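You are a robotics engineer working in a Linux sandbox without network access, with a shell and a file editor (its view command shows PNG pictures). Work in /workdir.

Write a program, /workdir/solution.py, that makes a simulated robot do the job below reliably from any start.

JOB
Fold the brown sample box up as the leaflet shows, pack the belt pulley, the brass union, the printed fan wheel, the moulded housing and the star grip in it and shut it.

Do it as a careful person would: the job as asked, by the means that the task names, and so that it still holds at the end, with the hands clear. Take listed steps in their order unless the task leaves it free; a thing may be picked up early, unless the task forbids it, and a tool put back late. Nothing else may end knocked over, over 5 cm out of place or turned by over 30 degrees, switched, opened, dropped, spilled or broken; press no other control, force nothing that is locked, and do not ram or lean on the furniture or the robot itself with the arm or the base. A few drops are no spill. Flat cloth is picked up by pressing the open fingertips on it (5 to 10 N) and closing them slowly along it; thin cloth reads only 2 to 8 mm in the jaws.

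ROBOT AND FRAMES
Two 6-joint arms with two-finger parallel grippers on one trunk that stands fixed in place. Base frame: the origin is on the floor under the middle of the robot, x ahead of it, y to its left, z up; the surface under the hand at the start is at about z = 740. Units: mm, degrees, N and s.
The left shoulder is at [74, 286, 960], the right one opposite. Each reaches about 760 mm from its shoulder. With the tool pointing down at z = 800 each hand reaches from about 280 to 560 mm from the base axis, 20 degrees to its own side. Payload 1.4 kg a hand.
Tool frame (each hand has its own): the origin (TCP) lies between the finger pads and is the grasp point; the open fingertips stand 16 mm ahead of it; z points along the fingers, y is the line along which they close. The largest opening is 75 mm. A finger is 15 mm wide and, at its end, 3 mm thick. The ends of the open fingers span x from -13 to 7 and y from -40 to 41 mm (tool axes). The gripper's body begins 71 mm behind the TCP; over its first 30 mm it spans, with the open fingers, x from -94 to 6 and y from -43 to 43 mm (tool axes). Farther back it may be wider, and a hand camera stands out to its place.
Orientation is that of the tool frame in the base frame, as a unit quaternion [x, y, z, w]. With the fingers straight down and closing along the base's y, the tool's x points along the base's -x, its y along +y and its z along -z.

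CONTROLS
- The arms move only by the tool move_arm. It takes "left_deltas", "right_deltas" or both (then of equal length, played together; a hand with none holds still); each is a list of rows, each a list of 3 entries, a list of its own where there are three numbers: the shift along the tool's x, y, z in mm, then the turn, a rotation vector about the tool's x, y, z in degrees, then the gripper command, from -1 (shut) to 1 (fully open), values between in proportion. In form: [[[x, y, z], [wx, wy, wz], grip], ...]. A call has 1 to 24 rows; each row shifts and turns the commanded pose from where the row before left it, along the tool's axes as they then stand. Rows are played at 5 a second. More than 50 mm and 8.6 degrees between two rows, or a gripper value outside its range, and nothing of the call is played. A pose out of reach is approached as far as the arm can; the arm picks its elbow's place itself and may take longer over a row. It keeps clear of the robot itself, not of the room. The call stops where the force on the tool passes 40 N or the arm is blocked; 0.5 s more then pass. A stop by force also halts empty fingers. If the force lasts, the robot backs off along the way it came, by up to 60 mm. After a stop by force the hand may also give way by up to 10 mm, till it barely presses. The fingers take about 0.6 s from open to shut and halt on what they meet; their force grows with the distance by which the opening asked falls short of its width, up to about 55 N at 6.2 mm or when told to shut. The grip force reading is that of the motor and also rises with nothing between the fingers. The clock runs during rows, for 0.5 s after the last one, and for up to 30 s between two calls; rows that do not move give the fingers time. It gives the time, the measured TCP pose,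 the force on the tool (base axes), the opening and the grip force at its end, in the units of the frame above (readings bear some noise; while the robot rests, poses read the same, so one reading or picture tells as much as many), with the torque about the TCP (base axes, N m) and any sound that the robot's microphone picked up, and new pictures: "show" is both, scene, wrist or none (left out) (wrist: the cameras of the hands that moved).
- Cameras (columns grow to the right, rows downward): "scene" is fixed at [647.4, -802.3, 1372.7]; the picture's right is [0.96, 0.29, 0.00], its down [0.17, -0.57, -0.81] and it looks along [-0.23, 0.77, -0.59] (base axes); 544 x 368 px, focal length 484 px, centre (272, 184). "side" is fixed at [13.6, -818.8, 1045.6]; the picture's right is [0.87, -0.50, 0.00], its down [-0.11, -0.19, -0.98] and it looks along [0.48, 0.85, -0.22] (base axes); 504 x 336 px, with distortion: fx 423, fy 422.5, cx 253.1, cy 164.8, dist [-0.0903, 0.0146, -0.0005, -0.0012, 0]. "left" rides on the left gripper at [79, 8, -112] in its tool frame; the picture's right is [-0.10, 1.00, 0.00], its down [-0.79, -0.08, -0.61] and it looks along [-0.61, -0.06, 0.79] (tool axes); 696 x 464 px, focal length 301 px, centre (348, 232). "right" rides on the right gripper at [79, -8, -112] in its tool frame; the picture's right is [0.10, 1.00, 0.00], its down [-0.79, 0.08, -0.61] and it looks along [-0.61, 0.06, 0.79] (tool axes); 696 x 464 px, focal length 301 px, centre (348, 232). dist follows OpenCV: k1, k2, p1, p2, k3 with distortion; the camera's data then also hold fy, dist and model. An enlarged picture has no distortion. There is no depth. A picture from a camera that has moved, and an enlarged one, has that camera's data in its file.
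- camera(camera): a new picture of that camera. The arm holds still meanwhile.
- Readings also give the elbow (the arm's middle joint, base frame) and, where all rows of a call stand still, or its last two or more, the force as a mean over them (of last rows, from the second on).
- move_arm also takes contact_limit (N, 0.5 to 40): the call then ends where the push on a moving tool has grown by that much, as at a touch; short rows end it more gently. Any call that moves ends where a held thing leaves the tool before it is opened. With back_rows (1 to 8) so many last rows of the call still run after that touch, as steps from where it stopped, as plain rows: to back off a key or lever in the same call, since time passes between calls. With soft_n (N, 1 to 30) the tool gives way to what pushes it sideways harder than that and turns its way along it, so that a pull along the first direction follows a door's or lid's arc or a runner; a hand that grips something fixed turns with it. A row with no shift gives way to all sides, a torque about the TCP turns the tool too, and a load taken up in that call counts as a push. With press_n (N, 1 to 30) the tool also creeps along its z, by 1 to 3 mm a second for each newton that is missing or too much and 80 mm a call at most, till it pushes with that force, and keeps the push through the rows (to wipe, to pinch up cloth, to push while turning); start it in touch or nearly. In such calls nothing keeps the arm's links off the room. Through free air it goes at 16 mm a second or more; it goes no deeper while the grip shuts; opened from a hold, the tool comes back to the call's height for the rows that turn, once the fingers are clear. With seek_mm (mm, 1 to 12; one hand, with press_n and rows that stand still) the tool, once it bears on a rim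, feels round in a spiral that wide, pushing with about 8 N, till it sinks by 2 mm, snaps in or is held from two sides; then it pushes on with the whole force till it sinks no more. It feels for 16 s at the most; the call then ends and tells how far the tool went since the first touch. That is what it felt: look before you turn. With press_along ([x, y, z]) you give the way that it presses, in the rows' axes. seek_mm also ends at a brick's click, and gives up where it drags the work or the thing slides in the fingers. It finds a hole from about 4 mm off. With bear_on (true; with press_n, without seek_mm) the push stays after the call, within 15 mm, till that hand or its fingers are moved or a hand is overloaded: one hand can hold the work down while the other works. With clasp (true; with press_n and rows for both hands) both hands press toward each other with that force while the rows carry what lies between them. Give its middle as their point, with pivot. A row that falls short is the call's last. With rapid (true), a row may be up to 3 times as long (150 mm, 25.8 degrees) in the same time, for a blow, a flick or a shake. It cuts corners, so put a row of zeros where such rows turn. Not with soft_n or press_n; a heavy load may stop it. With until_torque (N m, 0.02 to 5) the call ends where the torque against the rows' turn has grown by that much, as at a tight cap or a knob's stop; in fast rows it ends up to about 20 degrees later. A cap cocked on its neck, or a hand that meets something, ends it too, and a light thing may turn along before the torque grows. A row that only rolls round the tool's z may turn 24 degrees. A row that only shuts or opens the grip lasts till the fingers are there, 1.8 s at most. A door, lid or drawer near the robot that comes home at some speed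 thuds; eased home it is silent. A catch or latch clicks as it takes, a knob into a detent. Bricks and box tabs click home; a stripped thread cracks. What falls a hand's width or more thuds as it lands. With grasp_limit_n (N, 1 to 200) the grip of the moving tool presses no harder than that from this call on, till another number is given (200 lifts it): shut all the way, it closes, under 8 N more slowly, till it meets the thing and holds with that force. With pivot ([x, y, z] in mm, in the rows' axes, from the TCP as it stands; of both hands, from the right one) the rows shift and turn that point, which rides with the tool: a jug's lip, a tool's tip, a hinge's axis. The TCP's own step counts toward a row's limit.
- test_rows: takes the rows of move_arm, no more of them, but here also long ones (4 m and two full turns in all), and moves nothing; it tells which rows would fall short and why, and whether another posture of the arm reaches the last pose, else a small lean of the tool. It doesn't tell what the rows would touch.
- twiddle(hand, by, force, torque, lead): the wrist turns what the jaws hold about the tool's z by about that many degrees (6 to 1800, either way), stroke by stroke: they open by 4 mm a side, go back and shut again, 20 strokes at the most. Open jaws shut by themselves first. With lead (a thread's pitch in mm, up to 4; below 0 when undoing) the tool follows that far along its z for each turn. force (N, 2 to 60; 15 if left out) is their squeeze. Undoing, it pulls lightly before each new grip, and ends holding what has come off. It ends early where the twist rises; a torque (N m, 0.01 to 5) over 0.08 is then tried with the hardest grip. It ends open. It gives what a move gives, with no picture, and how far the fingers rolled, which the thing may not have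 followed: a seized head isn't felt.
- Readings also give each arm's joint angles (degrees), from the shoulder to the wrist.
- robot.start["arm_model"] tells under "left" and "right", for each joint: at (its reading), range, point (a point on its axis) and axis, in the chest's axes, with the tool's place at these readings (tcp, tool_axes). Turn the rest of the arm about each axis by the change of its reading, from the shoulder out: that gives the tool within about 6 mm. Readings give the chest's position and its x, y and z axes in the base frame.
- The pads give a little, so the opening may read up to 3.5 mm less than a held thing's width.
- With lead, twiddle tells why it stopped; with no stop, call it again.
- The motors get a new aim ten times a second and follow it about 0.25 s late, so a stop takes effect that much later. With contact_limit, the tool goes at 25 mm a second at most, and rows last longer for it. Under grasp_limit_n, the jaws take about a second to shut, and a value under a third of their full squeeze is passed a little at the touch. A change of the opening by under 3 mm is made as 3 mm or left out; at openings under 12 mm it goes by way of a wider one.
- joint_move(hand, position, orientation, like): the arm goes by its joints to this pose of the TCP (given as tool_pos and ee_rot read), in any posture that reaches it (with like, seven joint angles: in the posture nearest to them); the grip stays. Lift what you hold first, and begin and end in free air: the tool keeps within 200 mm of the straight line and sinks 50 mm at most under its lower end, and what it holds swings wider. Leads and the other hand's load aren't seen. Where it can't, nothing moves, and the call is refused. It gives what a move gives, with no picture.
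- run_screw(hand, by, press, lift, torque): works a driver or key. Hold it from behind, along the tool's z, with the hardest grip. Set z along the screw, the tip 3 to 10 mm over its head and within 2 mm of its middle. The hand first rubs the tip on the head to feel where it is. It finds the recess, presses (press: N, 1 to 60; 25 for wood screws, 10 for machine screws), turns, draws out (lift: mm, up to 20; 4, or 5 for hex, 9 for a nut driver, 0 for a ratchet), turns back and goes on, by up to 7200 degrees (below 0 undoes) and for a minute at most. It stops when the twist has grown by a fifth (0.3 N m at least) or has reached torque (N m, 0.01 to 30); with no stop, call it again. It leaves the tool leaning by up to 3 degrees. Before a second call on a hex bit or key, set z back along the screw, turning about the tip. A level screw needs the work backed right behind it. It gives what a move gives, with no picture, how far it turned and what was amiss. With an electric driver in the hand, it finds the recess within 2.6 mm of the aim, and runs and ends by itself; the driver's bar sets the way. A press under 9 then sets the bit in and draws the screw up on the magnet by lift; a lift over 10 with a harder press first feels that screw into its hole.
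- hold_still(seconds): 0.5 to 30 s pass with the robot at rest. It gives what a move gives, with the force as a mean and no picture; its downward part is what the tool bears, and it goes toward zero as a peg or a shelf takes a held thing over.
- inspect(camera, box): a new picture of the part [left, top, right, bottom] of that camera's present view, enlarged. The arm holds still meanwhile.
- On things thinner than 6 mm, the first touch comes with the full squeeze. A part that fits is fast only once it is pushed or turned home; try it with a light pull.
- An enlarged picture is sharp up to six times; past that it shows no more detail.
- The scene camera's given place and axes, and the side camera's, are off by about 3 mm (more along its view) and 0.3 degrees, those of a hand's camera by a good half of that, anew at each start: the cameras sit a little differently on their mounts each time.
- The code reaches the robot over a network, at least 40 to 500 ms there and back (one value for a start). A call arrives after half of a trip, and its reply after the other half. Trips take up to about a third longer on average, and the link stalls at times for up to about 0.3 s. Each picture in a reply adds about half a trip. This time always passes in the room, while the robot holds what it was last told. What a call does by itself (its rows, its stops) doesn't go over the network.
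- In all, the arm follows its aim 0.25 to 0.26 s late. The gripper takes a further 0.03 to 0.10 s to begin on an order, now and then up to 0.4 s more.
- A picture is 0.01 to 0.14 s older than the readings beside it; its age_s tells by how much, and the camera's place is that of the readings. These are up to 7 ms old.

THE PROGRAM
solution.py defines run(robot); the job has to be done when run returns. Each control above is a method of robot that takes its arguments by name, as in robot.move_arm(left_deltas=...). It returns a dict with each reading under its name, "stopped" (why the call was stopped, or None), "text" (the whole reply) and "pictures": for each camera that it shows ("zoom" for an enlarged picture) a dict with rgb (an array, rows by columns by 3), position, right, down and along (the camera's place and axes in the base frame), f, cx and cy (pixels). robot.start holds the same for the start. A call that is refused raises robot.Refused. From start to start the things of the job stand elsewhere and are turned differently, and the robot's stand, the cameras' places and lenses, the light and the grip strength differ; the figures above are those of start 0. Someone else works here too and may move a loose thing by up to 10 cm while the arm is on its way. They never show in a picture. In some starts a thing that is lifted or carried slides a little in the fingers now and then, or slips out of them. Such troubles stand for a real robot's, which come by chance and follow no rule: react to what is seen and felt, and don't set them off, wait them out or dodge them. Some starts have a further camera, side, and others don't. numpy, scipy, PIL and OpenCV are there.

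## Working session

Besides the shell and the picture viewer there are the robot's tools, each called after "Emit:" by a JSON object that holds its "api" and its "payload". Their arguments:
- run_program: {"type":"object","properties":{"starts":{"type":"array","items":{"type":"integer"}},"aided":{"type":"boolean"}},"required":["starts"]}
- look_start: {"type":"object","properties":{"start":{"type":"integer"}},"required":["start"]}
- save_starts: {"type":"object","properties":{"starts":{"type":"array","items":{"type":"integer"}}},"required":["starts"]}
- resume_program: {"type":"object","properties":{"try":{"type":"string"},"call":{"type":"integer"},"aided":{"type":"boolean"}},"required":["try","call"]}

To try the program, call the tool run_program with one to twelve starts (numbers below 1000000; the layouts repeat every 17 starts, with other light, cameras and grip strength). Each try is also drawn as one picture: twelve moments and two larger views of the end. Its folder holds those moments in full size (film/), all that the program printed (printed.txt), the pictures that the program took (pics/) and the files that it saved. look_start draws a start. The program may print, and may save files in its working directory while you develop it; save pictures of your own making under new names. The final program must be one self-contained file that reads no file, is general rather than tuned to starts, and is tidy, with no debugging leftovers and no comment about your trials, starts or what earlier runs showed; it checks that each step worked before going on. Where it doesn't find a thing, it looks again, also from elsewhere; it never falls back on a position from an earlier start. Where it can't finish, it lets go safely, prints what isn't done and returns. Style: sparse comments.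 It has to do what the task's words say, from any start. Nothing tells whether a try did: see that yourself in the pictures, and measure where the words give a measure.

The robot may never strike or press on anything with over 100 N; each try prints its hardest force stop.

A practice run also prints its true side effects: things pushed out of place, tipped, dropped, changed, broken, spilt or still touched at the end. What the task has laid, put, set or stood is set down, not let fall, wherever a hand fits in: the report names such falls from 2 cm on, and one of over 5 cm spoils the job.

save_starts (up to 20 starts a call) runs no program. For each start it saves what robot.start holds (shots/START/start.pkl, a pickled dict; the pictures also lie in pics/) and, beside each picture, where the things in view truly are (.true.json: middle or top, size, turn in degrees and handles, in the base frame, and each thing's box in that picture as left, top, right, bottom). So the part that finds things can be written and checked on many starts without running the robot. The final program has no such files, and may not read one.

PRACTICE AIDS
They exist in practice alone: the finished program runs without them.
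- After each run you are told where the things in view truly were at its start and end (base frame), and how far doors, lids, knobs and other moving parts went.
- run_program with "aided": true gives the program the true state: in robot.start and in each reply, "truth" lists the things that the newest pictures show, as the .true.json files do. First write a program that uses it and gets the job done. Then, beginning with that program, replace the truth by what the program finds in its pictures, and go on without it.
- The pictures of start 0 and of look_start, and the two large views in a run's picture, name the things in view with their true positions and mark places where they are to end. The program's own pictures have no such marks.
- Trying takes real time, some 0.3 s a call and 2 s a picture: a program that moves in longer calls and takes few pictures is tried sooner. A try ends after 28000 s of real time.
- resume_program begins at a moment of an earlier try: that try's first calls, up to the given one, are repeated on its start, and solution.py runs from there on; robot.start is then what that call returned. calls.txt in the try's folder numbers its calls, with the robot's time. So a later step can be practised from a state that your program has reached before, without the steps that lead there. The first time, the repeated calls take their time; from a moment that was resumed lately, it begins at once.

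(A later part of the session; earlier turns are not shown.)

Emit:
{"api": "run_program", "payload": {"starts": [1708], "aided": true}}

```text
start 1708: the program ran to its end; ended at 83 s after 32 calls; force stops 0; side effects: none; picture: runs/075_start1708/film.png
truly, at the start (base frame, mm): brown sample box middle [392.0, -5.0, 741.0], turned -97.0 degrees; belt pulley middle [305.0, 289.0, 748.0], turned -92.0 degrees; brown sample box inside top [394.0, -6.0, 743.0], turned -97.0 degrees; brass union middle [390.0, 301.0, 749.0], turned -5.0 degrees; printed fan wheel middle [242.0, -178.0, 749.0], turned -111.0 degrees; moulded housing middle [408.0, -207.0, 748.0], turned 101.0 degrees; star grip middle [349.0, -298.0, 749.0], turned -94.0 degrees; brown sample box left front ear middle [313.0, 120.0, 741.0], turned to -0.0 degrees (shut 90.0, open 0.0); brown sample box right side middle [378.0, -119.0, 741.0], turned to 0.0 degrees (shut 90.0, open 0.0); brown sample box left side middle [407.0, 108.0, 741.0], turned to 0.0 degrees (shut 90.0, open 0.0); brown sample box front wall middle [301.0, 6.0, 741.0], turned to -0.0 degrees (shut 90.0, open 0.0); brown sample box wall top middle [276.0, 9.0, 741.0], turned to -0.0 degrees (shut 90.0, open 0.0); brown sample box right back ear middle [468.0, -130.0, 741.0], turned to 0.0 degrees (shut 90.0, open 0.0); brown sample box inner wall middle [250.0, 13.0, 741.0], turned to 0.0 degrees (shut 90.0, open 0.0); brown sample box right front ear middle [284.0, -107.0, 741.0], turned to -0.0 degrees (shut 90.0, open 0.0); brown sample box left back ear middle [497.0, 96.0, 741.0], turned to 0.0 degrees (shut 90.0, open 0.0)
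truly, at the end (base frame, mm): brown sample box middle [412.0, 3.0, 742.0], turned -92.0 degrees; belt pulley middle [305.0, 289.0, 748.0], turned -92.0 degrees; brown sample box inside top [413.0, 3.0, 743.0], turned -92.0 degrees; brass union middle [390.0, 301.0, 749.0], turned -5.0 degrees; printed fan wheel middle [297.0, -229.0, 749.0], turned -111.0 degrees; moulded housing middle [408.0, -207.0, 748.0], turned 101.0 degrees; star grip middle [349.0, -298.0, 749.0], turned -94.0 degrees; brown sample box left side middle [415.0, 117.0, 741.0], turned to -0.0 degrees (shut 90.0, open 0.0); brown sample box right side middle [408.0, -111.0, 741.0], turned to -0.0 degrees (shut 90.0, open 0.0); brown sample box right back ear middle [499.0, -114.0, 742.0], turned to 0.1 degrees (shut 90.0, open 0.0); brown sample box left back ear middle [506.0, 114.0, 742.0], turned to 0.2 degrees (shut 90.0, open 0.0); brown sample box left front ear middle [321.0, 120.0, 742.0], turned to 0.1 degrees (shut 90.0, open 0.0); brown sample box back wall middle [503.0, 0.0, 741.0], turned to -0.0 degrees (shut 90.0, open 0.0); brown sample box right front ear middle [314.0, -108.0, 742.0], turned to 0.1 degrees (shut 90.0, open 0.0); brown sample box right lid wing middle [589.0, -107.0, 742.0], turned to 0.0 degrees (shut 90.0, open 0.0); brown sample box left lid wing middle [596.0, 101.0, 742.0], turned to 0.0 degrees (shut 90.0, open 0.0)
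truly, parts that move: brown sample box left front ear turns from 90 (shut) to 0 (open) degrees: -0 at the start, -0 to 0.1 on the way, 0.1 at the end; brown sample box right side turns from 90 (shut) to 0 (open) degrees: 0 at the start, 0 to 0 on the way, -0 at the end; brown sample box left side turns from 90 (shut) to 0 (open) degrees: 0 at the start, 0 to 0 on the way, -0 at the end; brown sample box front wall turns from 90 (shut) to 0 (open) degrees: -0 at the start, -0 to -0 on the way, 0 at the end; brown sample box wall top turns from 90 (shut) to 0 (open) degrees: -0 at the start, -0 to -0 on the way, -0 at the end; brown sample box right back ear turns from 90 (shut) to 0 (open) degrees: 0 at the start, 0 to 0.1 on the way, 0.1 at the end; brown sample box inner wall turns from 90 (shut) to 0 (open) degrees: 0 at the start, 0 to 0 on the way, 0 at the end; brown sample box right front ear turns from 90 (shut) to 0 (open) degrees: -0 at the start, -0 to 0.1 on the way, 0.1 at the end
```

```bash
cd /workdir && dev/lg 60 | cut -c1-150 | grep -v "CLASH.*box"
```

```text
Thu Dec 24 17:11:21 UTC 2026
== runs/057_start0
# calibrate 0 0
6 calibrated | dB -1 -3 0 0 |
# clear 6 15
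parts 420 -341, 370 -276, 497 213, 405 180, 477 -259,
11 took 407 181 38 | 96 231 1 | F 1 -0 0 w 36 | dB -1 -2 0 0 |
14 put | 123 273 -0 | F 0 0 -4 w 36 | dB -1 -2 0 0 |
parts 421 -343, 370 -279, 499 213, 361 82, 409 232, 476 -262,
21 took 407 232 38 | 126 275 1 | F -1 1 -1 w 35 | dB -1 -3 0 0 |
24 put | 142 342 1 | F -0 2 -3 w 35 | dB -1 -3 0 0 |
parts 419 -340, 369 -277, 494 216, 384 300, 476 -259,
parts 409 182, 420 -340, 496 221, 364 -282,
# straighten 30 69
  look 38 left [175   0] [11.3  1.1 -0.2]
38 straight 400 -4 740 0 0 5 | dB 0 -4 0 0 |
46 straight 402 -1 740 0 0 2 | dB 1 -3 -0 0 |
# left side 46 104
50 in | 28 -136 1 | F 2 8 -2 w 70 | dB 1 -3 -0 0 |
51 top | 29 -55 126 | F 12 5 2 w 70 | dB 1 -4 -0 2 | 2.3 1.5
54 in | 29 -135 1 | F 2 9 -2 w 70 | dB 1 -4 -0 2 |
55 top | 29 -86 132 | F 6 8 -0 w 70 | dB 0 16 -0 38 | 37.1 5.2
57 set | dB 1 -4 -0 0 | 10.7 1.4
60 under | -2 139 1 | F 2 -0 -1 w 0 | dB 0 -4 -1 0 | 10.7
61 a60 | -1 121 29 | F 2 -7 0 w 0 | dB 0 -4 -1 0 | 51.5
62 a150 | -1 69 27 | F 1 -3 -5 w 0 | dB 0 -4 -1 0 | 135.2
64 rest | dB 0 -4 -1 0 | 70.6
# right side 64 156
68 top | 19 58 125 | F 6 -7 3 w 2 | dB 2 -18 -0 33 | 31.9 68.4
71 set | dB 0 -5 -0 0 | 12.6 67.4
74 under | -1 -138 2 | F -0 1 -2 w 0 | dB 0 -5 -0 0 | 12.6
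75 a60 | -3 -120 30 | F 0 4 1 w 0 | dB 0 -5 -0 0 | 55.5
76 a150 | -1 -70 28 | F 2 4 -5 w 0 | dB 0 -5 -0 0 | 135.7
78 rest | dB 0 -6 -0 0 | 71.4
# left ears 78 196
83 front ear | -102 79 28 | F -0 1 1 w 2 | dB 2 -4 -0 0 | 29.5 65.3
84 top | -48 62 35 | F 1 1 1 w 2 | dB 2 -4 -0 0 | 112.7 65.2
85 rest | dB 2 -4 -0 0 | 56.6 65.4
87 back ear | 106 99 21 | F -1 -1 -0 w 2 | dB 2 -4 -0 0 | 0.0 66.4
89 top | 37 75 31 | F -3 0 1 w 2 | dB 2 -4 -0 0 | 138.3 66.9
90 rest | dB 2 -4 -0 0 | 71.3 66.9
# right ears 91 239
96 front ear | -103 -79 28 | F 0 -0 0 w 2 | dB 1 -4 -0 0 | 29.6 68.3
97 top | -47 -60 35 | F 1 0 -0 w 2 | dB 1 -4 -0 0 | 112.8 67.8
98 rest | dB 1 -4 -0 0 | 56.8 68.1
100 back ear | 106 -99 19 | F -3 -1 -1 w 2 | dB 1 -4 -0 0 | -0.4 67.8
102 top | 36 -73 28 | F -3 -1 2 w 2 | dB 0 -4 -0 0 | 138.2 69.5
103 rest | dB 0 -4 -0 0 | 71.4 69.2
# front 104 284
108 top | -38 99 75 | F -8 4 2 w 2 | dB -24 -4 -0 50 | 45.4 65.8
111 set | dB -2 -6 -0 0 | 19.3 66.4
  look 112 right [136   7] [ 6.2  9.2 -1.2]
  look 112 left [100   0] [-5.7 -9.5 -0.1]
113 held | 16 -98 15 | F 4 3 -14 w 2 | dB -1 -4 -1 0 | 19.2 68.1 56.4
115 hooked | -67 36 89 | F 6 -4 1 w 30 | dB 3 -2 -2 0 | 71.8 8.7
116 let go | -156 52 78 | F -3 5 1 w 0 | dB 3 -2 -2 0 | 32.7 1.2
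118 up | -78 49 84 | F 3 -2 -3 w 0 | dB 3 -2 -2 0 | 77.8 8.4 7.3 82.6 58.4 88.5 88.4
119 b30 | -59 50 80 | F 6 -1 -3 w 25 | dB 5 -2 -3 0 | 90.7 17.6 12.8 98.5 58.8 90.2 88.5
120 b60 | -51 48 70 | F -2 3 -6 w 38 | dB 6 -1 -3 0 | 90.6 42.8 13.9 110.5 64.0 90.1 88.5
121 b90 | -49 47 55 | F 2 -2 -7 w 45 | dB 6 -1 -3 0 | 90.6 66.5 13.9 120.5 79.4 90.0 88.6
122 z28 | -47 45 41 | F 0 -1 -11 w 34 | dB 5 -2 -3 0 | 90.4 89.6 13.8 103.7 91.7 89.8 89.1
123 z14 | -47 46 41 | F 3 -2 -16 w 32 | dB 5 -2 -3 0 | 90.4 88.8 16.3 103.2 91.8 89.9 89.1
124 shut | -49 46 41 | F 0 -0 -15 w 29 | dB 5 -2 -3 0 | 90.4 88.9 17.7 102.1 91.8 89.9 89.1
FAILED 124 front the card is not between the fingers [1099, 793, 22]
== runs/057_start13
# calibrate 0 0
6 calibrated | dB 4 -3 -0 0 |
# clear 6 16
parts 428 -259, 353 -328, 281 -243, 314 220, 448 265,
parts 448 267, 318 222, 352 -326, 278 -252, 425 -259,
# straighten 11 30
  look 19 left [162   0] [0.5 8.1 0.4]
19 straight 402 -8 740 0 0 0 | dB 5 -3 -0 0 |
# left side 19 49
23 in | 28 -136 1 | F 1 9 -2 w 70 | dB 5 -3 -0 0 |
24 top | 32 -53 129 | F 13 6 2 w 70 | dB 5 -3 -0 2 | 2.3 1.5
27 in | 30 -135 1 | F -8 6 0 w 70 | dB 5 -3 -0 2 |
28 top | 31 -82 132 | F 5 6 -1 w 70 | dB 5 17 -0 39 | 38.4 5.5
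30 set | dB 5 -4 -0 0 | 11.4 1.4
  look 31 left [109  13] [-0.1  0.  -0.1]
33 under | -3 136 1 | F 3 -1 -2 w 0 | dB 4 -2 -1 0 | 11.3
34 a60 | -4 117 31 | F 5 -6 -0 w 0 | dB 4 -2 -1 0 | 58.4
35 a150 | -1 69 27 | F 6 -9 -6 w 0 | dB 4 -2 -1 0 | 136.1
37 rest | dB 4 -2 -1 0 | 72.1
# right side 37 105
41 top | 19 58 124 | F 11 -9 3 w 2 | dB 5 -18 -1 33 | 30.9 69.5
44 set | dB 6 -6 -1 0 | 12.5 68.0
47 under | -1 -141 1 | F -0 1 -3 w 0 | dB 6 -4 -0 0 | 12.5
48 a60 | -3 -121 29 | F 2 5 1 w 0 | dB 6 -3 -0 0 | 54.1
49 a150 | 0 -70 27 | F 1 4 -5 w 0 | dB 6 -3 -0 0 | 135.2
51 rest | dB 6 -4 -0 0 | 71.4
# left ears 51 149
56 front ear | -103 77 26 | F 1 -0 -1 w 2 | dB 6 -4 -0 0 | 29.3 66.9
57 top | -48 59 34 | F 3 -1 0 w 2 | dB 6 -4 -0 0 | 112.7 67.1
58 rest | dB 6 -4 -0 0 | 57.1 66.6
60 back ear | 106 99 19 | F 2 -1 -1 w 2 | dB 6 -4 -0 0 | 0.0 67.1
62 top | 36 75 29 | F -8 4 2 w 2 | dB 5 -3 -0 0 | 138.8 68.1
63 rest | dB 5 -3 -0 0 | 73.0 67.8
# right ears 64 194
69 front ear | -100 -81 28 | F -0 1 -5 w 2 | dB 4 -3 -0 0 | 29.8 67.3
70 top | -49 -64 35 | F 1 2 -0 w 2 | dB 4 -3 -0 0 | 113.5 67.3
71 rest | dB 4 -3 -0 0 | 57.7 67.3
73 back ear | 109 -99 19 | F -3 -0 -2 w 2 | dB 4 -3 -0 0 | -0.9 67.8
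75 top | 35 -72 30 | F -4 -2 0 w 2 | dB 4 -3 -0 0 | 137.3 68.1
76 rest | dB 4 -3 -0 0 | 72.1 68.0
# front 77 240
81 top | -38 99 74 | F -6 1 -1 w 2 | dB -21 -4 -0 51 | 46.7 66.5
84 set | dB 4 -6 -0 0 | 20.2 67.4
  look 85 right [130   6] [ 2.7 10.4 -1.2]
  look 85 left [153   0] [-4.4 -9.1 -0.2]
86 held | 18 -97 16 | F -7 -2 -12 w 2 | dB 5 -2 -0 0 | 20.0 67.0 57.2
88 hooked | -67 35 87 | F 4 -1 -0 w 30 | dB 6 -1 -1 0 | 74.1 8.0
89 let go | -157 48 74 | F -3 4 0 w 0 | dB 6 -1 -1 0 | 34.7 1.4
91 up | -73 47 82 | F 4 -1 -2 w 0 | dB 6 -1 -1 0 | 82.6 7.7 6.8 85.5 59.7 88.9 88.2
92 b30 | -61 51 78 | F 7 -2 -4 w 25 | dB 10 1 -3 0 | 90.7 18.2 12.6 98.4 60.2 90.2 88.4
93 b60 | -55 49 69 | F 2 -0 -6 w 38 | dB 10 1 -3 0 | 90.6 41.5 14.0 109.1 65.0 90.1 88.5
94 b90 | -51 48 53 | F 3 -1 -8 w 45 | dB 10 1 -3 0 | 90.6 70.0 13.5 118.4 82.4 90.1 88.5
95 z28 | -49 47 30 | F 3 -2 -8 w 34 | dB 9 -0 -2 0 | 90.3 95.2 32.5 92.4 90.0 89.8 89.5
96 z14 | -51 47 18 | F -2 1 -4 w 29 | dB 8 -0 -2 0 | 90.0 96.0 51.6 89.6 89.9 89.6 89.7
97 shut | -55 48 16 | F -1 -0 -3 w 21 | dB 8 -0 -2 0 | 88.6 94.5 64.7 89.5 89.7 89.5 89.5
FAILED 97 front the card is not between the fingers [1099, 793, 22]
== runs/057_start5
# calibrate 0 0
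6 calibrated | dB 19 -2 0 0 |
# clear 6 17
parts 334 -199, 367 320,
parts 366 326, 335 -196, 289 -301, 234 -196,
13 took 333 -196 30 | 18 -323 2 | F 2 -0 -1 w 27 | dB 19 -2 0 0 |
16 put | 8 -356 2 | F 1 -0 -3 w 27 | dB 19 -2 0 0 |
parts 368 323, 330 -231, 288 -299, 236 -195,
23 took 231 -183 37 | -78 -300 2 | F -0 0 -1 w 36 | dB 19 -1 0 0 |
26 put | 25 -429 1 | F -0 -1 -4 w 36 | dB 19 -1 0 0 |
parts 365 325, 353 -297, 328 -232, 288 -300,
# straighten 30 76
  look 38 left [165   0] [ 14.  -11.9  -0.5]
39 straight 391 12 740 -0 0 2 | dB 19 2 0 0 |
  look 47 left [159   0] [ 8.1 -4.1 -0.1]
47 straight 397 3 740 -0 0 2 | dB 20 2 0 0 |
# left side 47 118
51 in | 27 -135 1 | F 2 9 -2 w 70 | dB 20 2 0 0 |
52 top | 32 -53 126 | F 7 3 2 w 70 | dB 20 2 0 2 | 1.5 1.4
55 in | 28 -135 1 | F -2 7 -3 w 70 | dB 20 2 0 2 |
56 top | 29 -86 131 | F 5 7 -1 w 70 | dB 19 21 0 37 | 36.7 5.1
58 set | dB 20 1 0 0 | 10.4 1.4
61 under | -2 144 1 | F 0 -4 -3 w 0 | dB 19 2 -0 0 | 10.4
62 a60 | -1 124 28 | F -0 -7 2 w 0 | dB 19 2 -0 0 | 47.2
63 a150 | -1 70 26 | F 2 -5 -5 w 0 | dB 19 2 -0 0 | 135.3
65 rest | dB 19 2 -0 0 | 71.0
# right side 65 170
69 top | 19 58 123 | F 4 -5 3 w 2 | dB 19 -13 -0 33 | 32.3 68.6
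72 set | dB 20 1 -0 0 | 12.8 67.9
75 under | -3 -142 1 | F -0 2 0 w 0 | dB 20 1 -0 0 | 12.8
76 a60 | -4 -122 27 | F 2 6 1 w 0 | dB 20 1 1 0 | 50.8
77 a150 | -2 -70 26 | F 1 4 -6 w 0 | dB 20 1 1 0 | 135.2
79 rest | dB 20 1 1 0 | 71.0
# left ears 79 212
84 front ear | -103 78 27 | F 1 -0 -0 w 2 | dB 21 0 -0 0 | 29.4 66.4
85 top | -48 61 34 | F 0 -0 0 w 2 | dB 21 1 -0 0 | 112.8 66.0
86 rest | dB 21 1 -0 0 | 56.8 66.2
88 back ear | 108 99 20 | F -2 1 -1 w 2 | dB 21 1 -0 0 | -0.2 66.3
90 top | 36 74 32 | F -2 1 -1 w 2 | dB 20 1 1 0 | 138.3 67.4
91 rest | dB 20 1 1 0 | 71.6 67.3
# right ears 92 254
97 front ear | -104 -79 26 | F 1 1 0 w 2 | dB 19 1 1 0 | 29.8 67.3
98 top | -49 -61 33 | F 2 2 -1 w 2 | dB 18 1 -0 0 | 112.7 66.9
99 rest | dB 18 1 -0 0 | 56.6 66.6
101 back ear | 107 -99 18 | F 3 0 -2 w 2 | dB 18 1 -0 0 | -0.4 67.6
103 top | 35 -75 28 | F -1 -1 -1 w 2 | dB 18 0 -0 0 | 138.1 68.7
104 rest | dB 18 0 -0 0 | 71.4 68.5
# front 105 299
109 top | -39 99 74 | F -3 -1 4 w 2 | dB -6 2 -0 50 | 47.1 66.8
112 set | dB 18 2 -0 0 | 20.0 66.7
  look 113 left [146   0] [-4.6 -9.5 -0.5]
114 held | 19 -97 14 | F -6 -1 -13 w 2 | dB 20 4 0 0 | 19.8 67.5 56.1
116 hooked | -68 37 87 | F 4 -1 0 w 31 | dB 23 5 -1 0 | 71.9 8.8
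117 let go | -155 50 75 | F -2 1 0 w 0 | dB 23 5 -1 0 | 33.1 1.4
119 up | -73 48 80 | F 3 -1 -2 w 0 | dB 23 5 -1 0 | 81.5 7.8 6.9 84.8 58.8 88.9 88.4
120 b30 | -64 50 77 | F 7 -1 -3 w 25 | dB 24 5 -2 0 | 90.7 17.7 12.8 98.4 59.2 90.2 88.5
121 b60 | -56 49 66 | F 7 -5 -5 w 38 | dB 24 5 -2 0 | 90.7 47.0 14.0 111.9 67.0 90.1 88.5
122 b90 | -54 46 53 | F 2 -3 -8 w 45 | dB 24 5 -2 0 | 90.6 69.0 13.6 118.0 81.8 90.0 88.6
123 z28 | -52 46 31 | F -1 1 -6 w 34 | dB 23 5 -2 0 | 90.3 94.6 31.0 92.2 89.9 89.8 89.5
124 z14 | -53 47 13 | F -1 0 -4 w 30 | dB 23 5 -1 0 | 88.2 93.6 56.6 89.5 89.5 89.6 89.3
125 shut | -58 47 13 | F -2 -0 -1 w 21 | dB 22 5 -1 0 | 88.6 91.2 69.4 89.5 89.2 89.5 89.2
FAILED 125 front the card is not between the fingers [1099, 793, 22]
== runs/057_start7
# calibrate 0 0
6 calibrated | dB -9 6 1 0 |
# clear 6 16
parts 397 -300, 420 211, 308 165,
11 took 309 165 38 | -116 179 2 | F 2 0 -1 w 37 | dB -9 6 1 0 |
14 put | -138 240 2 | F -1 1 -3 w 37 | dB -9 6 1 0 |
parts 398 -301, 419 212, 309 230,
parts 416 215, 307 164, 397 -301, 315 -343,
# straighten 20 50
28 straight 399 -5 740 -0 -0 -4 | dB -8 10 1 0 |
36 straight 401 -2 740 -0 -0 -2 | dB -6 10 1 0 |
# left side 36 87
40 in | 28 -136 1 | F 0 7 -3 w 71 | dB -6 10 1 0 |
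41 top | 35 -53 130 | F 1 0 1 w 70 | dB -6 9 1 3 | 3.2 1.5
44 in | 29 -135 0 | F 1 8 -2 w 71 | dB -6 9 1 2 |
45 top | 31 -83 132 | F 8 10 2 w 70 | dB -7 29 1 39 | 38.2 5.3
47 set | dB -5 8 2 0 | 11.3 1.4
  look 48 left [108  14] [ 0.2  0.4 -0.1]
50 under | 0 138 1 | F 2 -2 -2 w 0 | dB -6 11 1 0 | 11.3
51 a60 | -1 117 30 | F -8 -4 3 w 0 | dB -6 11 1 0 | 58.4
52 a150 | -1 68 28 | F 2 -4 -5 w 0 | dB -6 11 1 0 | 136.1
54 rest | dB -6 11 1 0 | 71.2
# right side 54 140
58 top | 21 57 123 | F 2 -3 1 w 2 | dB -6 -5 1 33 | 32.5 68.6
61 set | dB -8 9 1 0 | 12.9 68.3
64 under | -1 -137 1 | F 1 1 -3 w 0 | dB -7 9 2 0 | 12.9
65 a60 | -3 -116 31 | F 7 7 -0 w 0 | dB -7 9 2 0 | 60.3
66 a150 | -1 -70 28 | F 3 3 -5 w 0 | dB -7 9 2 0 | 135.7
68 rest | dB -7 9 2 0 | 71.7
# left ears 68 182
73 front ear | -102 78 26 | F -1 0 -2 w 2 | dB -6 9 1 0 | 29.5 67.0
74 top | -48 61 33 | F 1 -0 -0 w 2 | dB -6 9 1 0 | 113.0 66.9
75 rest | dB -6 9 1 0 | 57.1 66.9
77 back ear | 109 98 18 | F -1 1 -2 w 2 | dB -6 9 2 0 | -0.5 66.7
79 top | 36 73 28 | F -6 2 2 w 2 | dB -6 9 2 0 | 138.1 68.0
80 rest | dB -6 9 2 0 | 71.9 68.5
# right ears 81 225
86 front ear | -104 -78 27 | F -1 1 -0 w 2 | dB -7 9 2 0 | 30.0 69.2
87 top | -47 -60 33 | F 0 1 0 w 2 | dB -7 9 2 0 | 113.0 68.9
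88 rest | dB -7 9 2 0 | 57.2 68.9
90 back ear | 107 -99 19 | F 8 2 -2 w 2 | dB -7 9 2 0 | -0.6 68.8
92 top | 37 -72 29 | F -2 -0 -0 w 2 | dB -7 9 2 0 | 137.2 70.0
93 rest | dB -7 9 2 0 | 71.5 69.7
# front 94 270
98 top | -38 99 72 | F -4 0 -2 w 2 | dB -32 8 1 50 | 48.9 66.9
101 set | dB -8 10 1 0 | 21.1 67.6
  look 102 right [133   8] [ 2.8  8.3 -1.3]
  look 102 left [127   0] [ -4.2 -10.9  -0.3]
103 held | 18 -95 15 | F 1 -0 -14 w 2 | dB -6 13 0 0 | 20.8 68.4 56.7
105 hooked | -66 36 86 | F 2 1 -2 w 30 | dB -4 13 0 0 | 74.0 8.4
106 let go | -156 50 74 | F -1 1 1 w 0 | dB -5 13 0 0 | 32.8 1.1
108 up | -77 48 81 | F 3 -0 -2 w 0 | dB -4 13 0 0 | 80.1 7.9 6.8 84.0 58.9 88.8 88.5
109 b30 | -60 50 77 | F 11 -5 -2 w 26 | dB -1 15 -2 0 | 90.7 20.2 12.8 99.4 59.6 90.2 88.7
110 b60 | -52 49 67 | F 4 -2 -5 w 38 | dB -1 15 -2 0 | 90.6 46.5 14.0 112.1 66.2 90.1 88.8
111 b90 | -49 48 53 | F 2 -2 -7 w 45 | dB -1 15 -2 0 | 90.6 70.7 13.5 119.2 82.8 90.1 88.8
112 z28 | -48 47 30 | F -1 1 -7 w 34 | dB -2 14 -2 0 | 90.4 96.3 30.6 92.5 90.3 89.8 89.7
113 z14 | -51 46 16 | F -2 1 -5 w 29 | dB -2 14 -1 0 | 90.0 96.5 52.1 89.6 89.9 89.6 89.8
114 shut | -54 47 14 | F -1 1 -2 w 21 | dB -3 14 -1 0 | 88.6 95.0 64.0 89.5 89.8 89.5 89.6
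FAILED 114 front the card is not between the fingers [1099, 793, 22]
== runs/058_start0
# front 104 284
108 top | -38 100 75 | F -6 -0 -0 w 2 | dB -24 -4 -0 50 | 46.4 66.2
111 set | dB -3 -6 -0 0 | 19.8 66.0
  look 112 right [134   7] [ 6.8 11.  -1.4]
  look 112 left [100   0] [ -6.  -11.3  -0.1]
113 held | 18 -99 16 | F 2 -0 -15 w 2 | dB -0 -3 -0 0 | 19.7 68.0 56.4
115 hooked | -67 35 89 | F 4 -1 0 w 30 | dB 3 -2 -1 0 | 72.2 8.8
116 let go | -156 52 78 | F -4 4 1 w 0 | dB 3 -2 -1 0 | 33.1 1.2
118 up | -77 49 84 | F 3 -1 -3 w 0 | dB 3 -3 -1 0 | 78.5 8.3 7.2 83.0 58.4 88.6 88.5
119 b30 | -59 50 79 | F 7 -4 -2 w 25 | dB 6 -1 -2 0 | 90.7 19.0 12.6 99.0 59.0 90.2 88.6
120 b60 | -51 49 70 | F 1 1 -5 w 38 | dB 6 -1 -3 0 | 90.6 42.3 14.1 110.0 64.2 90.1 88.7
121 b90 | -48 47 56 | F -1 -0 -8 w 45 | dB 6 -1 -2 0 | 90.5 66.0 13.9 119.8 79.1 90.0 88.7
122 z28 | -46 46 43 | F 2 -2 -13 w 36 | dB 6 -2 -2 0 | 89.5 86.8 13.1 112.1 91.8 89.6 88.9
123 eased | -50 47 47 | F 0 1 -1 w 42 | dB 6 -2 -2 0 | 86.8 87.2 8.8 101.7 88.8 89.4 88.8
124 z28 | -49 46 40 | F 2 -1 -11 w 36 | dB 5 -2 -2 0 | 86.7 94.2 15.5 96.6 91.7 89.4 89.3
125 eased | -51 47 45 | F -2 1 -2 w 42 | dB 5 -2 -2 0 | 85.3 91.4 9.1 89.2 89.0 89.2 89.0
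126 z28 | -50 47 33 | F 0 1 -8 w 34 | dB 5 -2 -2 0 | 87.7 96.2 26.7 89.5 89.9 90.0 89.7
127 z14 | -51 47 21 | F -1 0 -7 w 30 | dB 4 -2 -2 0 | 88.1 96.6 46.1 89.9 90.0 89.9 89.8
128 shut | -59 48 21 | F 1 -1 -4 w 9 | dB 5 -2 -2 0 | 89.8 71.3 108.9 89.6 88.3 89.6 89.1
SOUND 131 heard: click, click
131 seat | -59 -46 51 | F -0 -1 -21 w 0 | dB 5 -1 -1 1 | 89.6 81.5 99.0 89.6 88.8 89.6 88.9
133 free | -61 -87 95 | F 0 -1 1 w 0 | dB 3 -1 -1 0 | 89.4 81.4 97.5 89.6 88.8 89.6 88.9
# back ears 133 365
  look 138 left [170  14] [ 0.6 -0.8 -0.2]
141 ear flat | 35 87 23 | F -2 2 1 w 10 | dB 3 -4 -1 0 | 172.0
142 ear rest | 81 77 68 | F 1 -0 1 w 44 | dB 3 -4 -1 0 | 90.3
  look 146 right [171  14] [ 2.5  0.6 -0.1]
148 ear flat | 36 -90 23 | F -1 -2 1 w 10 | dB 2 -3 -1 0 | 172.0
149 ear rest | 84 -81 71 | F -7 -4 2 w 44 | dB 2 -3 -1 0 | 89.9
# back 149 414
  look 150 right [153  19] [-1.   0.3  0.3]
CLASH 151 beam left 7
153 under | 182 -111 41 | F 1 1 -2 w 0 | dB -5 -3 0 19 | (-0.0) 0.0
155 back up | 59 -123 99 | F -3 3 2 w 0 | dB 3 -5 -2 3 | (-0.0) 12.1 90.1 (90.1)
< truncated lines 280-4310 >
...F 13 5 -2 w 22 | dB 9 9 1 34 | 172.0 56.7 34.2 0.1 64.8
178 lead 15 -20 13 | 183 -56 7 | F 2 1 -1 w 21 | dB 9 9 1 34 | 172.0 55.6 34.2 0.1 64.8
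183 lead 16 -20 11 | 183 -51 8 | F 9 2 -3 w 22 | dB 9 9 1 34 | 172.0 53.6 34.2 0.1 64.8
185 flat | 181 -52 7 | F 1 2 -13 w 22 | dB 9 9 1 34 | 172.0 53.6 34.2 0.1 64.7
187 rocked back | 147 91 93 | F 3 -1 0 w 2 | dB -5 7 1 0 | 80.0 53.6 35.0 4.5 64.7
188 rest | dB -5 7 1 0 | 83.8 53.6 35.3 -0.3 64.7
189 seen 87 52 | dB -5 9 1 0 | 83.8 53.6
FAILED 189 the card has sprung back ['check']
197 recovered 346 -3 0 89 85 94 34 2 66 91 87 87 82 90 86 90 51 | dB -6 9 1 0 |
201 pinched | 158 99 80 | F -1 -0 1 w 0 | dB -8 9 1 0 | 88.2 51.0 35.4 0.1 64.7
FAILED 201 the card is not between the fingers ['fold_wings', 'holds_card', 'check']
209 recovered 345 -3 -0 89 85 94 34 1 66 91 86 88 85 90 86 89 49 | dB -7 9 1 0 |
213 pinched | 158 98 80 | F -2 0 1 w 0 | dB -11 3 1 1 | 89.2 48.1 35.5 0.0 64.6
FAILED 213 the card is not between the fingers ['fold_wings', 'holds_card', 'check']
== runs/070_start7
# wings 158 473
162 pinched | 155 103 84 | F -1 -1 1 w 2 | dB -5 10 1 0 | 36.1 35.6 38.4 1.3 65.0
164 rocked | 193 88 23 | F 0 -1 -2 w 2 | dB 8 12 -0 34 | 79.6 79.5 34.8 -0.6 64.8
166 open | 187 95 25 | F -6 0 1 w 14 | dB 6 9 1 34 | 61.7 82.1 34.0 0.1 64.8
168 track 0 3 -4 | 188 89 31 | F 3 -7 -0 w 23 | dB 6 9 1 34 | 82.6 82.9
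170 track 1 -2 6 | 187 85 23 | F -1 -6 -1 w 23 | dB 6 10 1 34 | 97.5 80.1
172 track 1 -4 4 | 187 78 21 | F 2 -6 -2 w 23 | dB 6 10 1 34 | 116.7 80.1
174 track 1 -3 5 | 187 69 15 | F 9 -9 -3 w 23 | dB 6 10 1 34 | 146.8 80.1
174 lead 2 -4 9 | 188 58 18 | F 9 -9 -3 w 23 | dB 6 10 1 34 | 146.8 80.1 34.1 0.0 64.8
176 flat | 188 55 13 | F 3 -3 -15 w 22 | dB 6 10 1 34 | 172.0 80.0 34.1 0.0 64.8
178 open | 176 -96 16 | F 2 2 3 w 14 | dB 6 9 1 34 | 172.0 68.5 34.1 0.1 64.8
180 track 9 -5 4 | 179 -88 24 | F -8 4 4 w 23 | dB 6 10 1 34 | 172.0 95.5
182 track 9 3 7 | 179 -86 21 | F 4 7 1 w 23 | dB 6 9 1 34 | 172.0 101.6
184 track 2 4 1 | 186 -78 24 | F 4 5 -2 w 23 | dB 6 9 1 34 | 172.0 118.2
186 track 1 2 2 | 187 -68 17 | F 1 3 -3 w 23 | dB 6 9 1 34 | 172.0 144.5
186 lead 17 3 12 | 187 -57 21 | F 1 3 -3 w 23 | dB 6 9 1 34 | 172.0 144.5 34.1 0.1 64.8
188 flat | 188 -52 10 | F -3 1 -15 w 22 | dB 6 9 1 34 | 172.0 172.0 34.1 0.1 64.8
191 rocked back | 147 92 93 | F -0 0 -1 w 2 | dB -7 10 1 2 | 80.3 80.0 34.1 7.0 64.7
193 rest | dB -7 10 1 0 | 83.8 80.0 34.7 -0.3 64.7
194 seen 81 77 | dB -6 9 1 0 | 83.8 80.0
== runs/071_start7
# wings 158 473
161 pinched | 155 103 84 | F -1 -1 1 w 2 | dB -6 10 1 0 | 36.1 35.7 37.7 1.8 65.0
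162 rocked | 193 88 23 | F -7 2 -3 w 2 | dB 7 12 -0 34 | 79.5 79.4 34.5 -0.3 64.8
163 open | 189 95 19 | F -10 1 2 w 14 | dB 6 9 1 35 | 60.7 80.8
164 track -1 6 -2 | 189 87 37 | F 2 -6 0 w 22 | dB 6 5 1 35 | 79.1 85.1
165 track -1 -2 -0 | 189 83 36 | F 1 -5 -0 w 22 | dB 6 6 1 35 | 90.6 84.5
166 track -0 -9 11 | 188 78 23 | F 2 -7 -2 w 22 | dB 5 7 1 34 | 108.5 80.7
167 track 2 -4 11 | 186 60 17 | F 2 -4 -3 w 22 | dB 5 7 1 35 | 152.1 80.7
167 lead -0 -7 0 | 186 49 20 | F 2 -4 -3 w 22 | dB 5 7 1 35 | 152.1 80.7
168 flat | 185 45 14 | F 1 -1 -14 w 21 | dB 5 7 1 35 | 172.0 80.7
169 open | 176 -95 10 | F -0 1 3 w 14 | dB 5 7 1 35 | 172.0 68.3
170 track 9 -33 -7 | 179 -61 43 | F -0 0 1 w 22 | dB 5 7 1 35 | 172.0 53.5
171 track 0 -23 -8 | 188 -58 44 | F -6 -2 0 w 22 | dB 5 7 1 35 | 172.0 51.7
172 track 4 -11 4 | 184 -58 30 | F 2 1 0 w 22 | dB 5 7 1 35 | 172.0 51.7
173 track 5 3 16 | 183 -59 12 | F -3 -0 0 w 22 | dB 5 7 1 35 | 172.0 51.7
173 lead 14 -18 0 | 183 -49 16 | F -3 -0 0 w 22 | dB 5 7 1 35 | 172.0 51.7
175 track 3 -5 1 | 185 -87 22 | F -8 4 3 w 23 | dB 5 7 1 35 | 172.0 103.3
176 track 3 2 2 | 185 -85 21 | F 1 6 -0 w 23 | dB 5 7 1 35 | 172.0 107.5
177 track 3 4 4 | 185 -79 18 | F 2 6 -3 w 23 | dB 5 7 1 35 | 172.0 127.0
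178 track 2 6 9 | 186 -72 11 | F 4 5 -4 w 22 | dB 5 7 1 35 | 172.0 154.5
178 lead 9 5 0 | 186 -61 14 | F 4 5 -4 w 22 | dB 5 7 1 35 | 172.0 154.5
179 flat | 187 -59 10 | F 1 3 -14 w 22 | dB 5 7 1 35 | 172.0 172.0
181 rocked back | 147 93 89 | F -2 1 1 w 2 | dB -10 11 2 1 | 80.1 79.9 34.4 6.2 64.7
182 rest | dB -10 11 2 0 | 83.8 79.7 34.8 -0.5 64.7
183 seen 82 77 | dB -7 9 1 0 | 83.8 79.7
== runs/072_start7
# wings 158 473
161 pinched | 156 105 84 | F -1 -1 1 w 2 | dB -4 10 1 0 | 36.4 35.8 37.4 2.0 65.0
162 rocked | 194 89 23 | F 10 -4 -2 w 2 | dB 9 11 -0 34 | 79.5 79.0 34.5 -0.2 64.8
163 open | 190 96 19 | F -4 -1 1 w 22 | dB 8 9 1 34 | 61.1 80.7
167 lead -7 -2 0 | 190 59 21 | F 1 -4 -4 w 22 | dB 8 9 1 34 | 139.1 80.5
168 flat | 191 53 13 | F 0 -4 -13 w 21 | dB 8 9 1 34 | 172.0 80.5
169 open | 176 -95 11 | F -1 1 2 w 22 | dB 8 8 1 34 | 172.0 68.4
173 lead 20 20 0 | 185 -79 2 | F -9 7 -3 w 22 | dB 9 8 1 34 | 172.0 79.4
174 flat | 186 -78 4 | F -1 4 -14 w 22 | dB 8 9 1 34 | 172.0 76.9
176 rocked back | 147 95 91 | F -3 1 1 w 2 | dB -8 12 2 0 | 80.4 79.4 34.6 6.1 64.7
177 rest | dB -11 17 3 0 | 83.9 46.0 37.4 0.6 64.7
  look 178 left [105  12] [  7.4 -10.5  -0. ]
178 seen 88 46 | dB -5 9 2 0 | 83.9 46.0
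FAILED 178 the card has sprung back ['check']
186 recovered 341 7 2 89 85 94 36 3 64 91 86 89 82 90 86 86 44 | dB -7 10 1 0 |
190 pinched | 155 93 88 | F -3 1 2 w 2 | dB -6 9 2 0 | 79.3 45.3 34.6 0.0 64.7
191 rocked | 195 91 23 | F 3 -2 -1 w 2 | dB 11 10 2 35 | 80.8 79.0 34.2 -2.1 64.7
192 open | 187 86 24 | F -4 0 0 w 22 | dB 11 10 2 34 | 102.2 79.5
196 lead 7 20 0 | 187 52 19 | F 2 -1 -2 w 22 | dB 11 10 2 34 | 102.2 79.5
201 lead 6 20 0 | 187 53 20 | F 2 -0 -2 w 22 | dB 11 10 2 34 | 103.4 79.4
206 lead 7 20 0 | 185 53 20 | F 1 -0 -3 w 22 | dB 11 11 2 34 | 103.1 79.4
208 flat | 186 79 6 | F -0 -4 -15 w 22 | dB 11 11 2 34 | 103.7 79.2
209 open | 185 -90 22 | F -12 -3 2 w 22 | dB 5 10 3 34 | 102.9 56.1
213 lead 11 20 0 | 185 -75 4 | F 3 9 -3 w 22 | dB 5 6 3 34 | 102.9 75.4
214 flat | 186 -74 5 | F -2 4 -15 w 22 | dB 5 7 3 34 | 102.9 75.4
216 rocked back | 151 89 88 | F -3 0 1 w 2 | dB -2 12 0 1 | 81.2 77.1 44.7 2.0 64.5
217 rest | dB -5 18 1 0 | 83.9 46.0 40.2 0.6 64.5
  look 218 right [84 29] [ 0.  0. -0.]
  refold right wing 2252 42 46.0
218 seen 82 42 | dB -6 10 1 0 | 83.9 46.0
FAILED 218 the card has sprung back ['check']
226 recovered 342 15 2 89 85 94 39 2 64 90 86 88 83 90 86 88 44 | dB -7 9 1 0 |
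230 pinched | 149 91 91 | F 2 -1 0 w 2 | dB -8 8 1 0 | 80.1 44.4 37.4 0.9 64.5
231 rocked | 193 91 24 | F -0 -1 -1 w 2 | dB 8 10 1 34 | 80.7 78.9 34.8 -2.0 64.5
232 open | 186 85 24 | F -10 2 1 w 22 | dB 9 10 1 35 | 100.7 79.8
236 lead 9 20 0 | 186 52 21 | F -5 1 -2 w 22 | dB 9 10 1 35 | 103.2 79.7
241 lead 7 20 0 | 187 52 21 | F 2 -1 -3 w 22 | dB 9 10 1 35 | 103.5 79.6
246 lead 7 20 0 | 187 52 21 | F 3 -2 -3 w 22 | dB 9 10 1 35 | 103.5 79.5
248 flat | 186 79 7 | F 0 -5 -15 w 22 | dB 9 10 1 35 | 104.6 79.5
249 open | 184 -89 21 | F 1 0 1 w 22 | dB 7 11 2 35 | 103.5 56.4
253 lead 9 20 0 | 184 -76 4 | F 8 9 -4 w 22 | dB 6 9 2 35 | 103.5 76.1
254 flat | 185 -75 5 | F -3 3 -15 w 22 | dB 6 9 1 35 | 103.5 75.7
256 rocked back | 145 90 93 | F -2 1 1 w 2 | dB -3 10 1 0 | 79.2 78.9 48.4 3.2 64.4
257 rest | dB -9 16 1 0 | 83.9 46.0 39.9 0.5 64.4
  look 258 right [83 28] [ 0.  0. -0.]
  refold right wing 2203 42 46.0
258 seen 82 42 | dB -7 10 1 0 | 83.9 46.0
FAILED 258 the card has sprung back ['check']
== runs/073_start7
# wings 158 473
161 pinched | 155 103 84 | F -1 -0 1 w 2 | dB -6 10 1 0 | 35.7 35.5 37.9 1.9 65.0
162 rocked | 193 90 22 | F -14 4 -6 w 2 | dB 7 12 -0 34 | 79.9 79.1 34.0 0.2 64.8
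163 open | 188 108 9 | F 10 -3 -1 w 50 | dB 5 7 1 34 | 38.3 80.8
165 track 0 2 1 | 188 89 22 | F -2 -6 0 w 22 | dB 5 7 1 34 | 75.5 81.6
166 track 0 -5 3 | 188 88 21 | F 0 -7 -1 w 22 | dB 5 7 1 34 | 80.5 81.0
167 track 0 -5 2 | 188 80 21 | F 1 -7 -3 w 22 | dB 5 7 1 34 | 105.0 80.9
168 track -0 -2 7 | 188 68 13 | F 2 -5 -4 w 22 | dB 5 7 1 34 | 149.8 80.9
168 lead 0 -7 0 | 188 57 16 | F 2 -5 -4 w 22 | dB 5 7 1 34 | 149.8 80.9
169 flat | 188 55 13 | F -1 -3 -15 w 21 | dB 5 7 1 34 | 172.0 80.7
170 open | 181 -109 6 | F 1 0 0 w 50 | dB 5 7 1 34 | 172.0 47.3
172 track 6 2 5 | 182 -93 18 | F 3 8 2 w 22 | dB 5 7 1 34 | 172.0 86.1
173 track 6 5 6 | 182 -88 17 | F 4 7 -1 w 22 | dB 5 7 1 34 | 172.0 101.8
174 track 6 6 9 | 182 -81 14 | F 7 9 -4 w 22 | dB 5 7 1 34 | 172.0 130.6
175 track 2 -1 11 | 186 -66 9 | F 3 5 -4 w 22 | dB 5 7 1 34 | 172.0 166.8
175 lead 16 10 0 | 186 -55 12 | F 3 5 -4 w 22 | dB 5 7 1 34 | 172.0 166.8
176 flat | 190 -49 11 | F 2 2 -13 w 21 | dB 5 7 1 34 | 172.0 172.0
178 rocked back | 148 91 92 | F -2 1 1 w 2 | dB -9 9 1 2 | 80.3 80.2 34.2 7.0 64.8
179 rest | dB -9 9 1 0 | 83.8 81.3 34.8 -0.4 64.8
180 seen 82 79 | dB -7 9 1 0 | 83.8 81.3
# pack 180 526
parts l 310 229, 419 210, 398 -303,
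  look 183 left [58 14] [-0.  0.  0.]
parts l 312 230,
185 took 312 230 58 | -32 230 0 | F -0 0 -1 w 37 | dB -7 9 1 0 |
     belt :-32 230 9/0 brass:74 213 9/0 print:-91 -302 9/0 mould:55 -299 8/0 star :-28 -344 9/0
187 dropped | -22 69 62 | F 1 -1 -0 w 0 | dB -7 9 1 0 |
187 slipped | -22 69 62 | F 1 -1 -0 w 0 | dB -7 9 1 0 |
     belt :-21 67 11/0 brass:74 213 9/0 print:-91 -302 9/0 mould:55 -299 8/0 star :-28 -344 9/0
parts l 251 -301,
parts r 322 68,
parts l 322 66,
parts l 323 60, 416 -144,
197 took 323 60 59 | -16 62 4 | F -2 2 -2 w 35 | dB -4 10 1 0 |
     belt :-23 66 11/0 brass:73 212 9/0 print:-92 -303 9/0 mould:54 -300 8/0 star :-29 -345 9/0
199 put | -23 50 4 | F 0 1 -3 w 35 | dB -4 10 1 0 |
     belt :-27 54 12/0 brass:73 212 9/0 print:-92 -303 9/0 mould:54 -300 8/0 star :-29 -345 9/0
parts r 317 58,
parts l 421 211, 400 -303,
parts l 420 213,
207 took 420 213 52 | 74 212 1 | F 1 -0 -0 w 34 | dB -9 8 1 0 |
     belt :-25 55 11/0 brass:76 213 9/0 print:-90 -302 9/0 mould:56 -299 8/0 star :-27 -344 9/0
209 dropped | -23 91 62 | F -1 -0 -0 w 30 | dB -9 9 1 0 |
209 slipped | -23 91 62 | F -1 -0 -0 w 30 | dB -9 9 1 0 |
     belt :-25 54 11/0 brass:-21 90 55/0 print:-90 -303 9/0 mould:56 -300 8/0 star :-27 -345 9/0
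SOUND 211 heard: thud
parts l 318 54, 255 -301,
parts r 318 58, 332 178,
parts l 333 174, 401 -302,
parts l 334 175,
219 took 334 175 52 | -13 173 1 | F -0 1 -2 w 34 | dB -10 8 1 0 |
     belt :-25 55 11/0 brass:-12 175 9/0 print:-90 -302 9/0 mould:56 -299 8/0 star :-27 -344 9/0
223 put | 28 24 5 | F 1 -3 -4 w 34 | dB -9 8 1 0 |
     belt :-25 55 11/0 brass:29 23 12/0 print:-90 -302 9/0 mould:56 -299 8/0 star :-27 -344 9/0
parts l 401 -302,
parts r 253 -305, 319 -345,
parts r 253 -303, 316 -343,
229 took 253 -303 57 | -97 -304 3 | F 1 -0 -0 w 36 | dB -10 8 1 0 |
     belt :-25 55 11/0 brass:29 23 12/0 print:-93 -304 9/0 mould:56 -299 8/0 star :-27 -344 9/0
232 dropped | 9 -40 63 | F 1 1 0 w 0 | dB -10 8 1 0 |
232 slipped | 9 -40 63 | F 1 1 0 w 0 | dB -10 8 1 0 |
     belt :-25 55 11/0 brass:29 23 12/0 print:10 -35 12/0 mould:56 -299 8/0 star :-27 -344 9/0
parts l 317 55, 376 24, 354 -35,
parts r 354 -36, 374 27, 317 59,
parts r 320 58, 354 -36, 378 27,
240 took 354 -36 58 | 9 -36 4 | F -0 -0 -0 w 37 | dB -9 8 1 0 |
     belt :-26 55 11/0 brass:28 24 12/0 print:9 -35 12/0 mould:55 -299 8/0 star :-28 -344 9/0
242 put | -24 -51 4 | F 0 0 -2 w 37 | dB -9 8 1 0 |
     belt :-26 55 11/0 brass:28 24 12/0 print:-24 -51 12/0 mould:55 -299 8/0 star :-28 -344 9/0
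parts l 318 54, 376 23, 322 -50,
parts r 321 -51, 374 26, 319 58,
parts r 318 -345,
parts r 400 -301, 317 -345,
252 took 317 -345 48 | -31 -344 3 | F -0 1 -1 w 34 | dB -9 8 1 0 |
     belt :-26 54 11/0 brass:29 23 12/0 print:-23 -52 12/0 mould:55 -299 8/0 star :-27 -344 9/0
255 put | 27 -25 6 | F 0 -1 -4 w 34 | dB -9 8 1 0 |
     belt :-26 54 11/0 brass:29 23 12/0 print:-23 -52 12/0 mould:55 -299 8/0 star :30 -24 12/1
parts r
parts l
parts r 399 -299,
parts r 400 -300,
262 took 400 -300 50 | 53 -299 3 | F -1 -1 -0 w 27 | dB -9 8 1 0 |
     belt :-26 54 11/0 brass:29 23 12/0 print:-23 -52 12/0 mould:53 -297 9/0 star :30 -24 12/0
265 put | -24 1 6 | F -1 -1 -3 w 27 | dB -9 8 1 0 |
     belt :-26 54 11/0 brass:29 23 12/0 print:-23 -52 12/0 mould:-23 0 12/0 star :30 -24 12/0
267 seen  | dB -9 8 1 0 |
# shut 267 805
269 nudged | 156 73 85 | F 2 -1 1 w 0 | dB -9 8 1 0 | 105.3 101.1 28.3 -1.4 64.7
  look 271 left [107  14] [-0.7  0.  -0.1]
271 looked | 93 103 98 | F 0 -0 0 w 75 | dB -9 8 1 0 | 103.6 101.0 28.4
273 astride | -31 86 49 | F 7 0 -14 w 0 | dB -9 8 1 0 | 28.6 -1.4 64.7 (103.6) 101.0
274 upright | -30 86 49 | F 3 -0 -17 w 0 | dB -9 7 1 0 | (28.6) 23.7 64.7 103.4 100.9
275 l64 -3 -3 -3 | -30 85 48 | F 0 -1 -15 w 0 | dB -9 7 1 0 | (28.6) 67.4 64.5 103.4 100.9
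277 push 0.4 -58 50 62 16 50 77 | -21 54 71 | F 3 4 -3 w 75 | dB -9 7 1 0 | 87.6 66.2 97.0 103.4 (100.9)
278 push 1.3 -56 50 63 18 50 78 | -19 54 72 | F 2 2 2 w 75 | dB -9 7 1 0 | 86.3 66.9 97.3 103.4 (100.9)
279 down -60 52 48 14 52 64 | -23 56 58 | F 1 2 -9 w 75 | dB -9 7 1 0 | 87.5 80.6 98.2 106.0 (100.9)
280 forth -59 52 48 14 52 64 | -23 56 58 | F -5 0 -3 w 75 | dB -9 7 1 0 | 87.4 81.1 97.7 106.5 (100.9)
281 off -79 55 62 -4 54 61 | -42 58 63 | F -3 -0 -2 w 75 | dB -9 7 1 0 | 90.6 82.8 95.5 119.0 (100.9)
282 up | -52 58 83 | F -2 -0 1 w 75 | dB -11 6 2 0 | 86.3 84.1 91.5 105.2 (100.9)
283 pressed | -56 -0 52 | F -1 0 -13 w 26 | dB -11 6 2 0 | (86.3) 93.0 86.5 103.2 100.5
285 seen 87 91 | dB -9 8 2 0 | 87.3 93.0
== runs/074_start1700
The box is folded, packed and shut.
== runs/074_start1701
The box is folded, packed and shut.
== runs/074_start1702
The box is folded, packed and shut.
== runs/074_start1706
The box is folded, packed and shut.
== runs/074_start1707
The box is folded, packed and shut.
== runs/074_start1708
Gave up: not all parts were found. Not done: pack the parts, shut the lid.
== runs/074_start1709
The box is folded, packed and shut.
== runs/074_start1710
The box is folded, packed and shut.
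== runs/074_start1711
The box is folded, packed and shut.
== runs/074_start1712
The box is folded, packed and shut.
== runs/074_start1714
The box is folded, packed and shut.
== runs/074_start1715
The box is folded, packed and shut.
== runs/075_start1708
# calibrate 0 0
6 calibrated | dB 12 4 0 0 |
# clear 6 16
parts l 379 299, 397 -211,
parts l 294 287, 381 299, 337 -300, 397 -213,
parts l 293 287, 230 -178, 335 -301,
parts r 396 -210,
parts r 230 -182, 336 -299, 397 -210, 381 301,
parts r 229 -183, 396 -210, 293 288, 381 301,
parts r 230 -180, 397 -211,
17 took 230 -180 57 | -126 -191 2 | F -1 0 -1 w 37 | dB 12 5 0 0 |
19 put | -65 -235 2 | F -0 0 -5 w 37 | dB 12 5 0 0 |
parts r 396 -210,
parts r 283 -233, 336 -300, 396 -210, 381 301,
parts r 283 -234, 335 -299, 396 -210, 291 286, 381 300,
# straighten 24 64
32 straight 399 0 740 0 0 -2 | dB 13 3 0 0 |cat: runs/074_start1700/log.txt: No such file or directory
cat: runs/074_start1701/log.txt: No such file or directory
cat: runs/074_start1702/log.txt: No such file or directory
cat: runs/074_start1706/log.txt: No such file or directory
cat: runs/074_start1707/log.txt: No such file or directory
cat: runs/074_start1708/log.txt: No such file or directory
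cat: runs/074_start1709/log.txt: No such file or directory
cat: runs/074_start1710/log.txt: No such file or directory
cat: runs/074_start1711/log.txt: No such file or directory
cat: runs/074_start1712/log.txt: No such file or directory
cat: runs/074_start1714/log.txt: No such file or directory
cat: runs/074_start1715/log.txt: No such file or directory
```

```bash
cd /workdir; sed -n '/^def run/,$p' dev/y.py | head -60
```

```text
def run(robot):
    global RESUME
    st=None
    if RESUMES:
        sts=[(a,pickle.loads(zlib.decompress(base64.b64decode(b)))) for a,b in RESUMES]
        a,st=min(sts,key=lambda x:sum(np.linalg.norm(x[1]['hands']['sent'][k][:3,3]-robot.start[k+'_tool_pos']) for k in SIGN)*(1 if 't' not in x[1] else 0)+abs(x[1].get('t',robot.start['clock'])-robot.start['clock']));RESUME=(a,)
    spy=Spy(robot,st['n'] if st else 0)
    if st:
        spy.ang={**st['spy']['ang'],**spy.ang};spy.things={**st['spy']['things'],**spy.things};spy.B=st['spy']['B'] if spy.B is None else spy.B
    j=Job(spy)
    if st: j.world.play=dict.fromkeys(FLAPS,2);vars(j.world).update(st['world']);vars(j.hands).update(st['hands']);vars(j).update(st['job'])
    else: j.pics={n:{**{k:v for k,v in c.items() if k!='rgb'},'size':c['rgb'].shape[:2]} for n,c in robot.start['pictures'].items()}
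    steps=j.steps()
    try:
        for i,(n,step) in enumerate(zip(NAMES,steps)):
            if st and i<NAMES.index(RESUME[0]): continue
            MARKS[n]=pickle.dumps(snapshot(j));print('#',n,spy.n,round(spy.t))
            if st and RECOVER and n==RESUME[0]: j.recover(step)
            if n in HOOKS: HOOKS[n](j)
            if j.attempt(step,TRIES) or n==UNTIL: break
    except Exception: print(traceback.format_exc()[-700:])
    MARKS['end']=pickle.dumps(snapshot(j));pickle.dump(MARKS,open('marks.pkl','wb'));pickle.dump(VIEWS,open('views.pkl','wb'))
TRACE=[];MARKS={};RECOVER=False;HOOKS={}
NAMES=['calibrate','clear','straighten','left side','right side','left ears','right ears','front','back ears','back','tuck','wings','pack','shut']
def failed(j,i,e):
    print('FAILED',j.robot.n,e,[f.name for f in traceback.extract_tb(e.__traceback__)][1:]);MARKS[f'fail{sum(k.startswith("fail") for k in MARKS)}']=pickle.dumps(snapshot(j))
```

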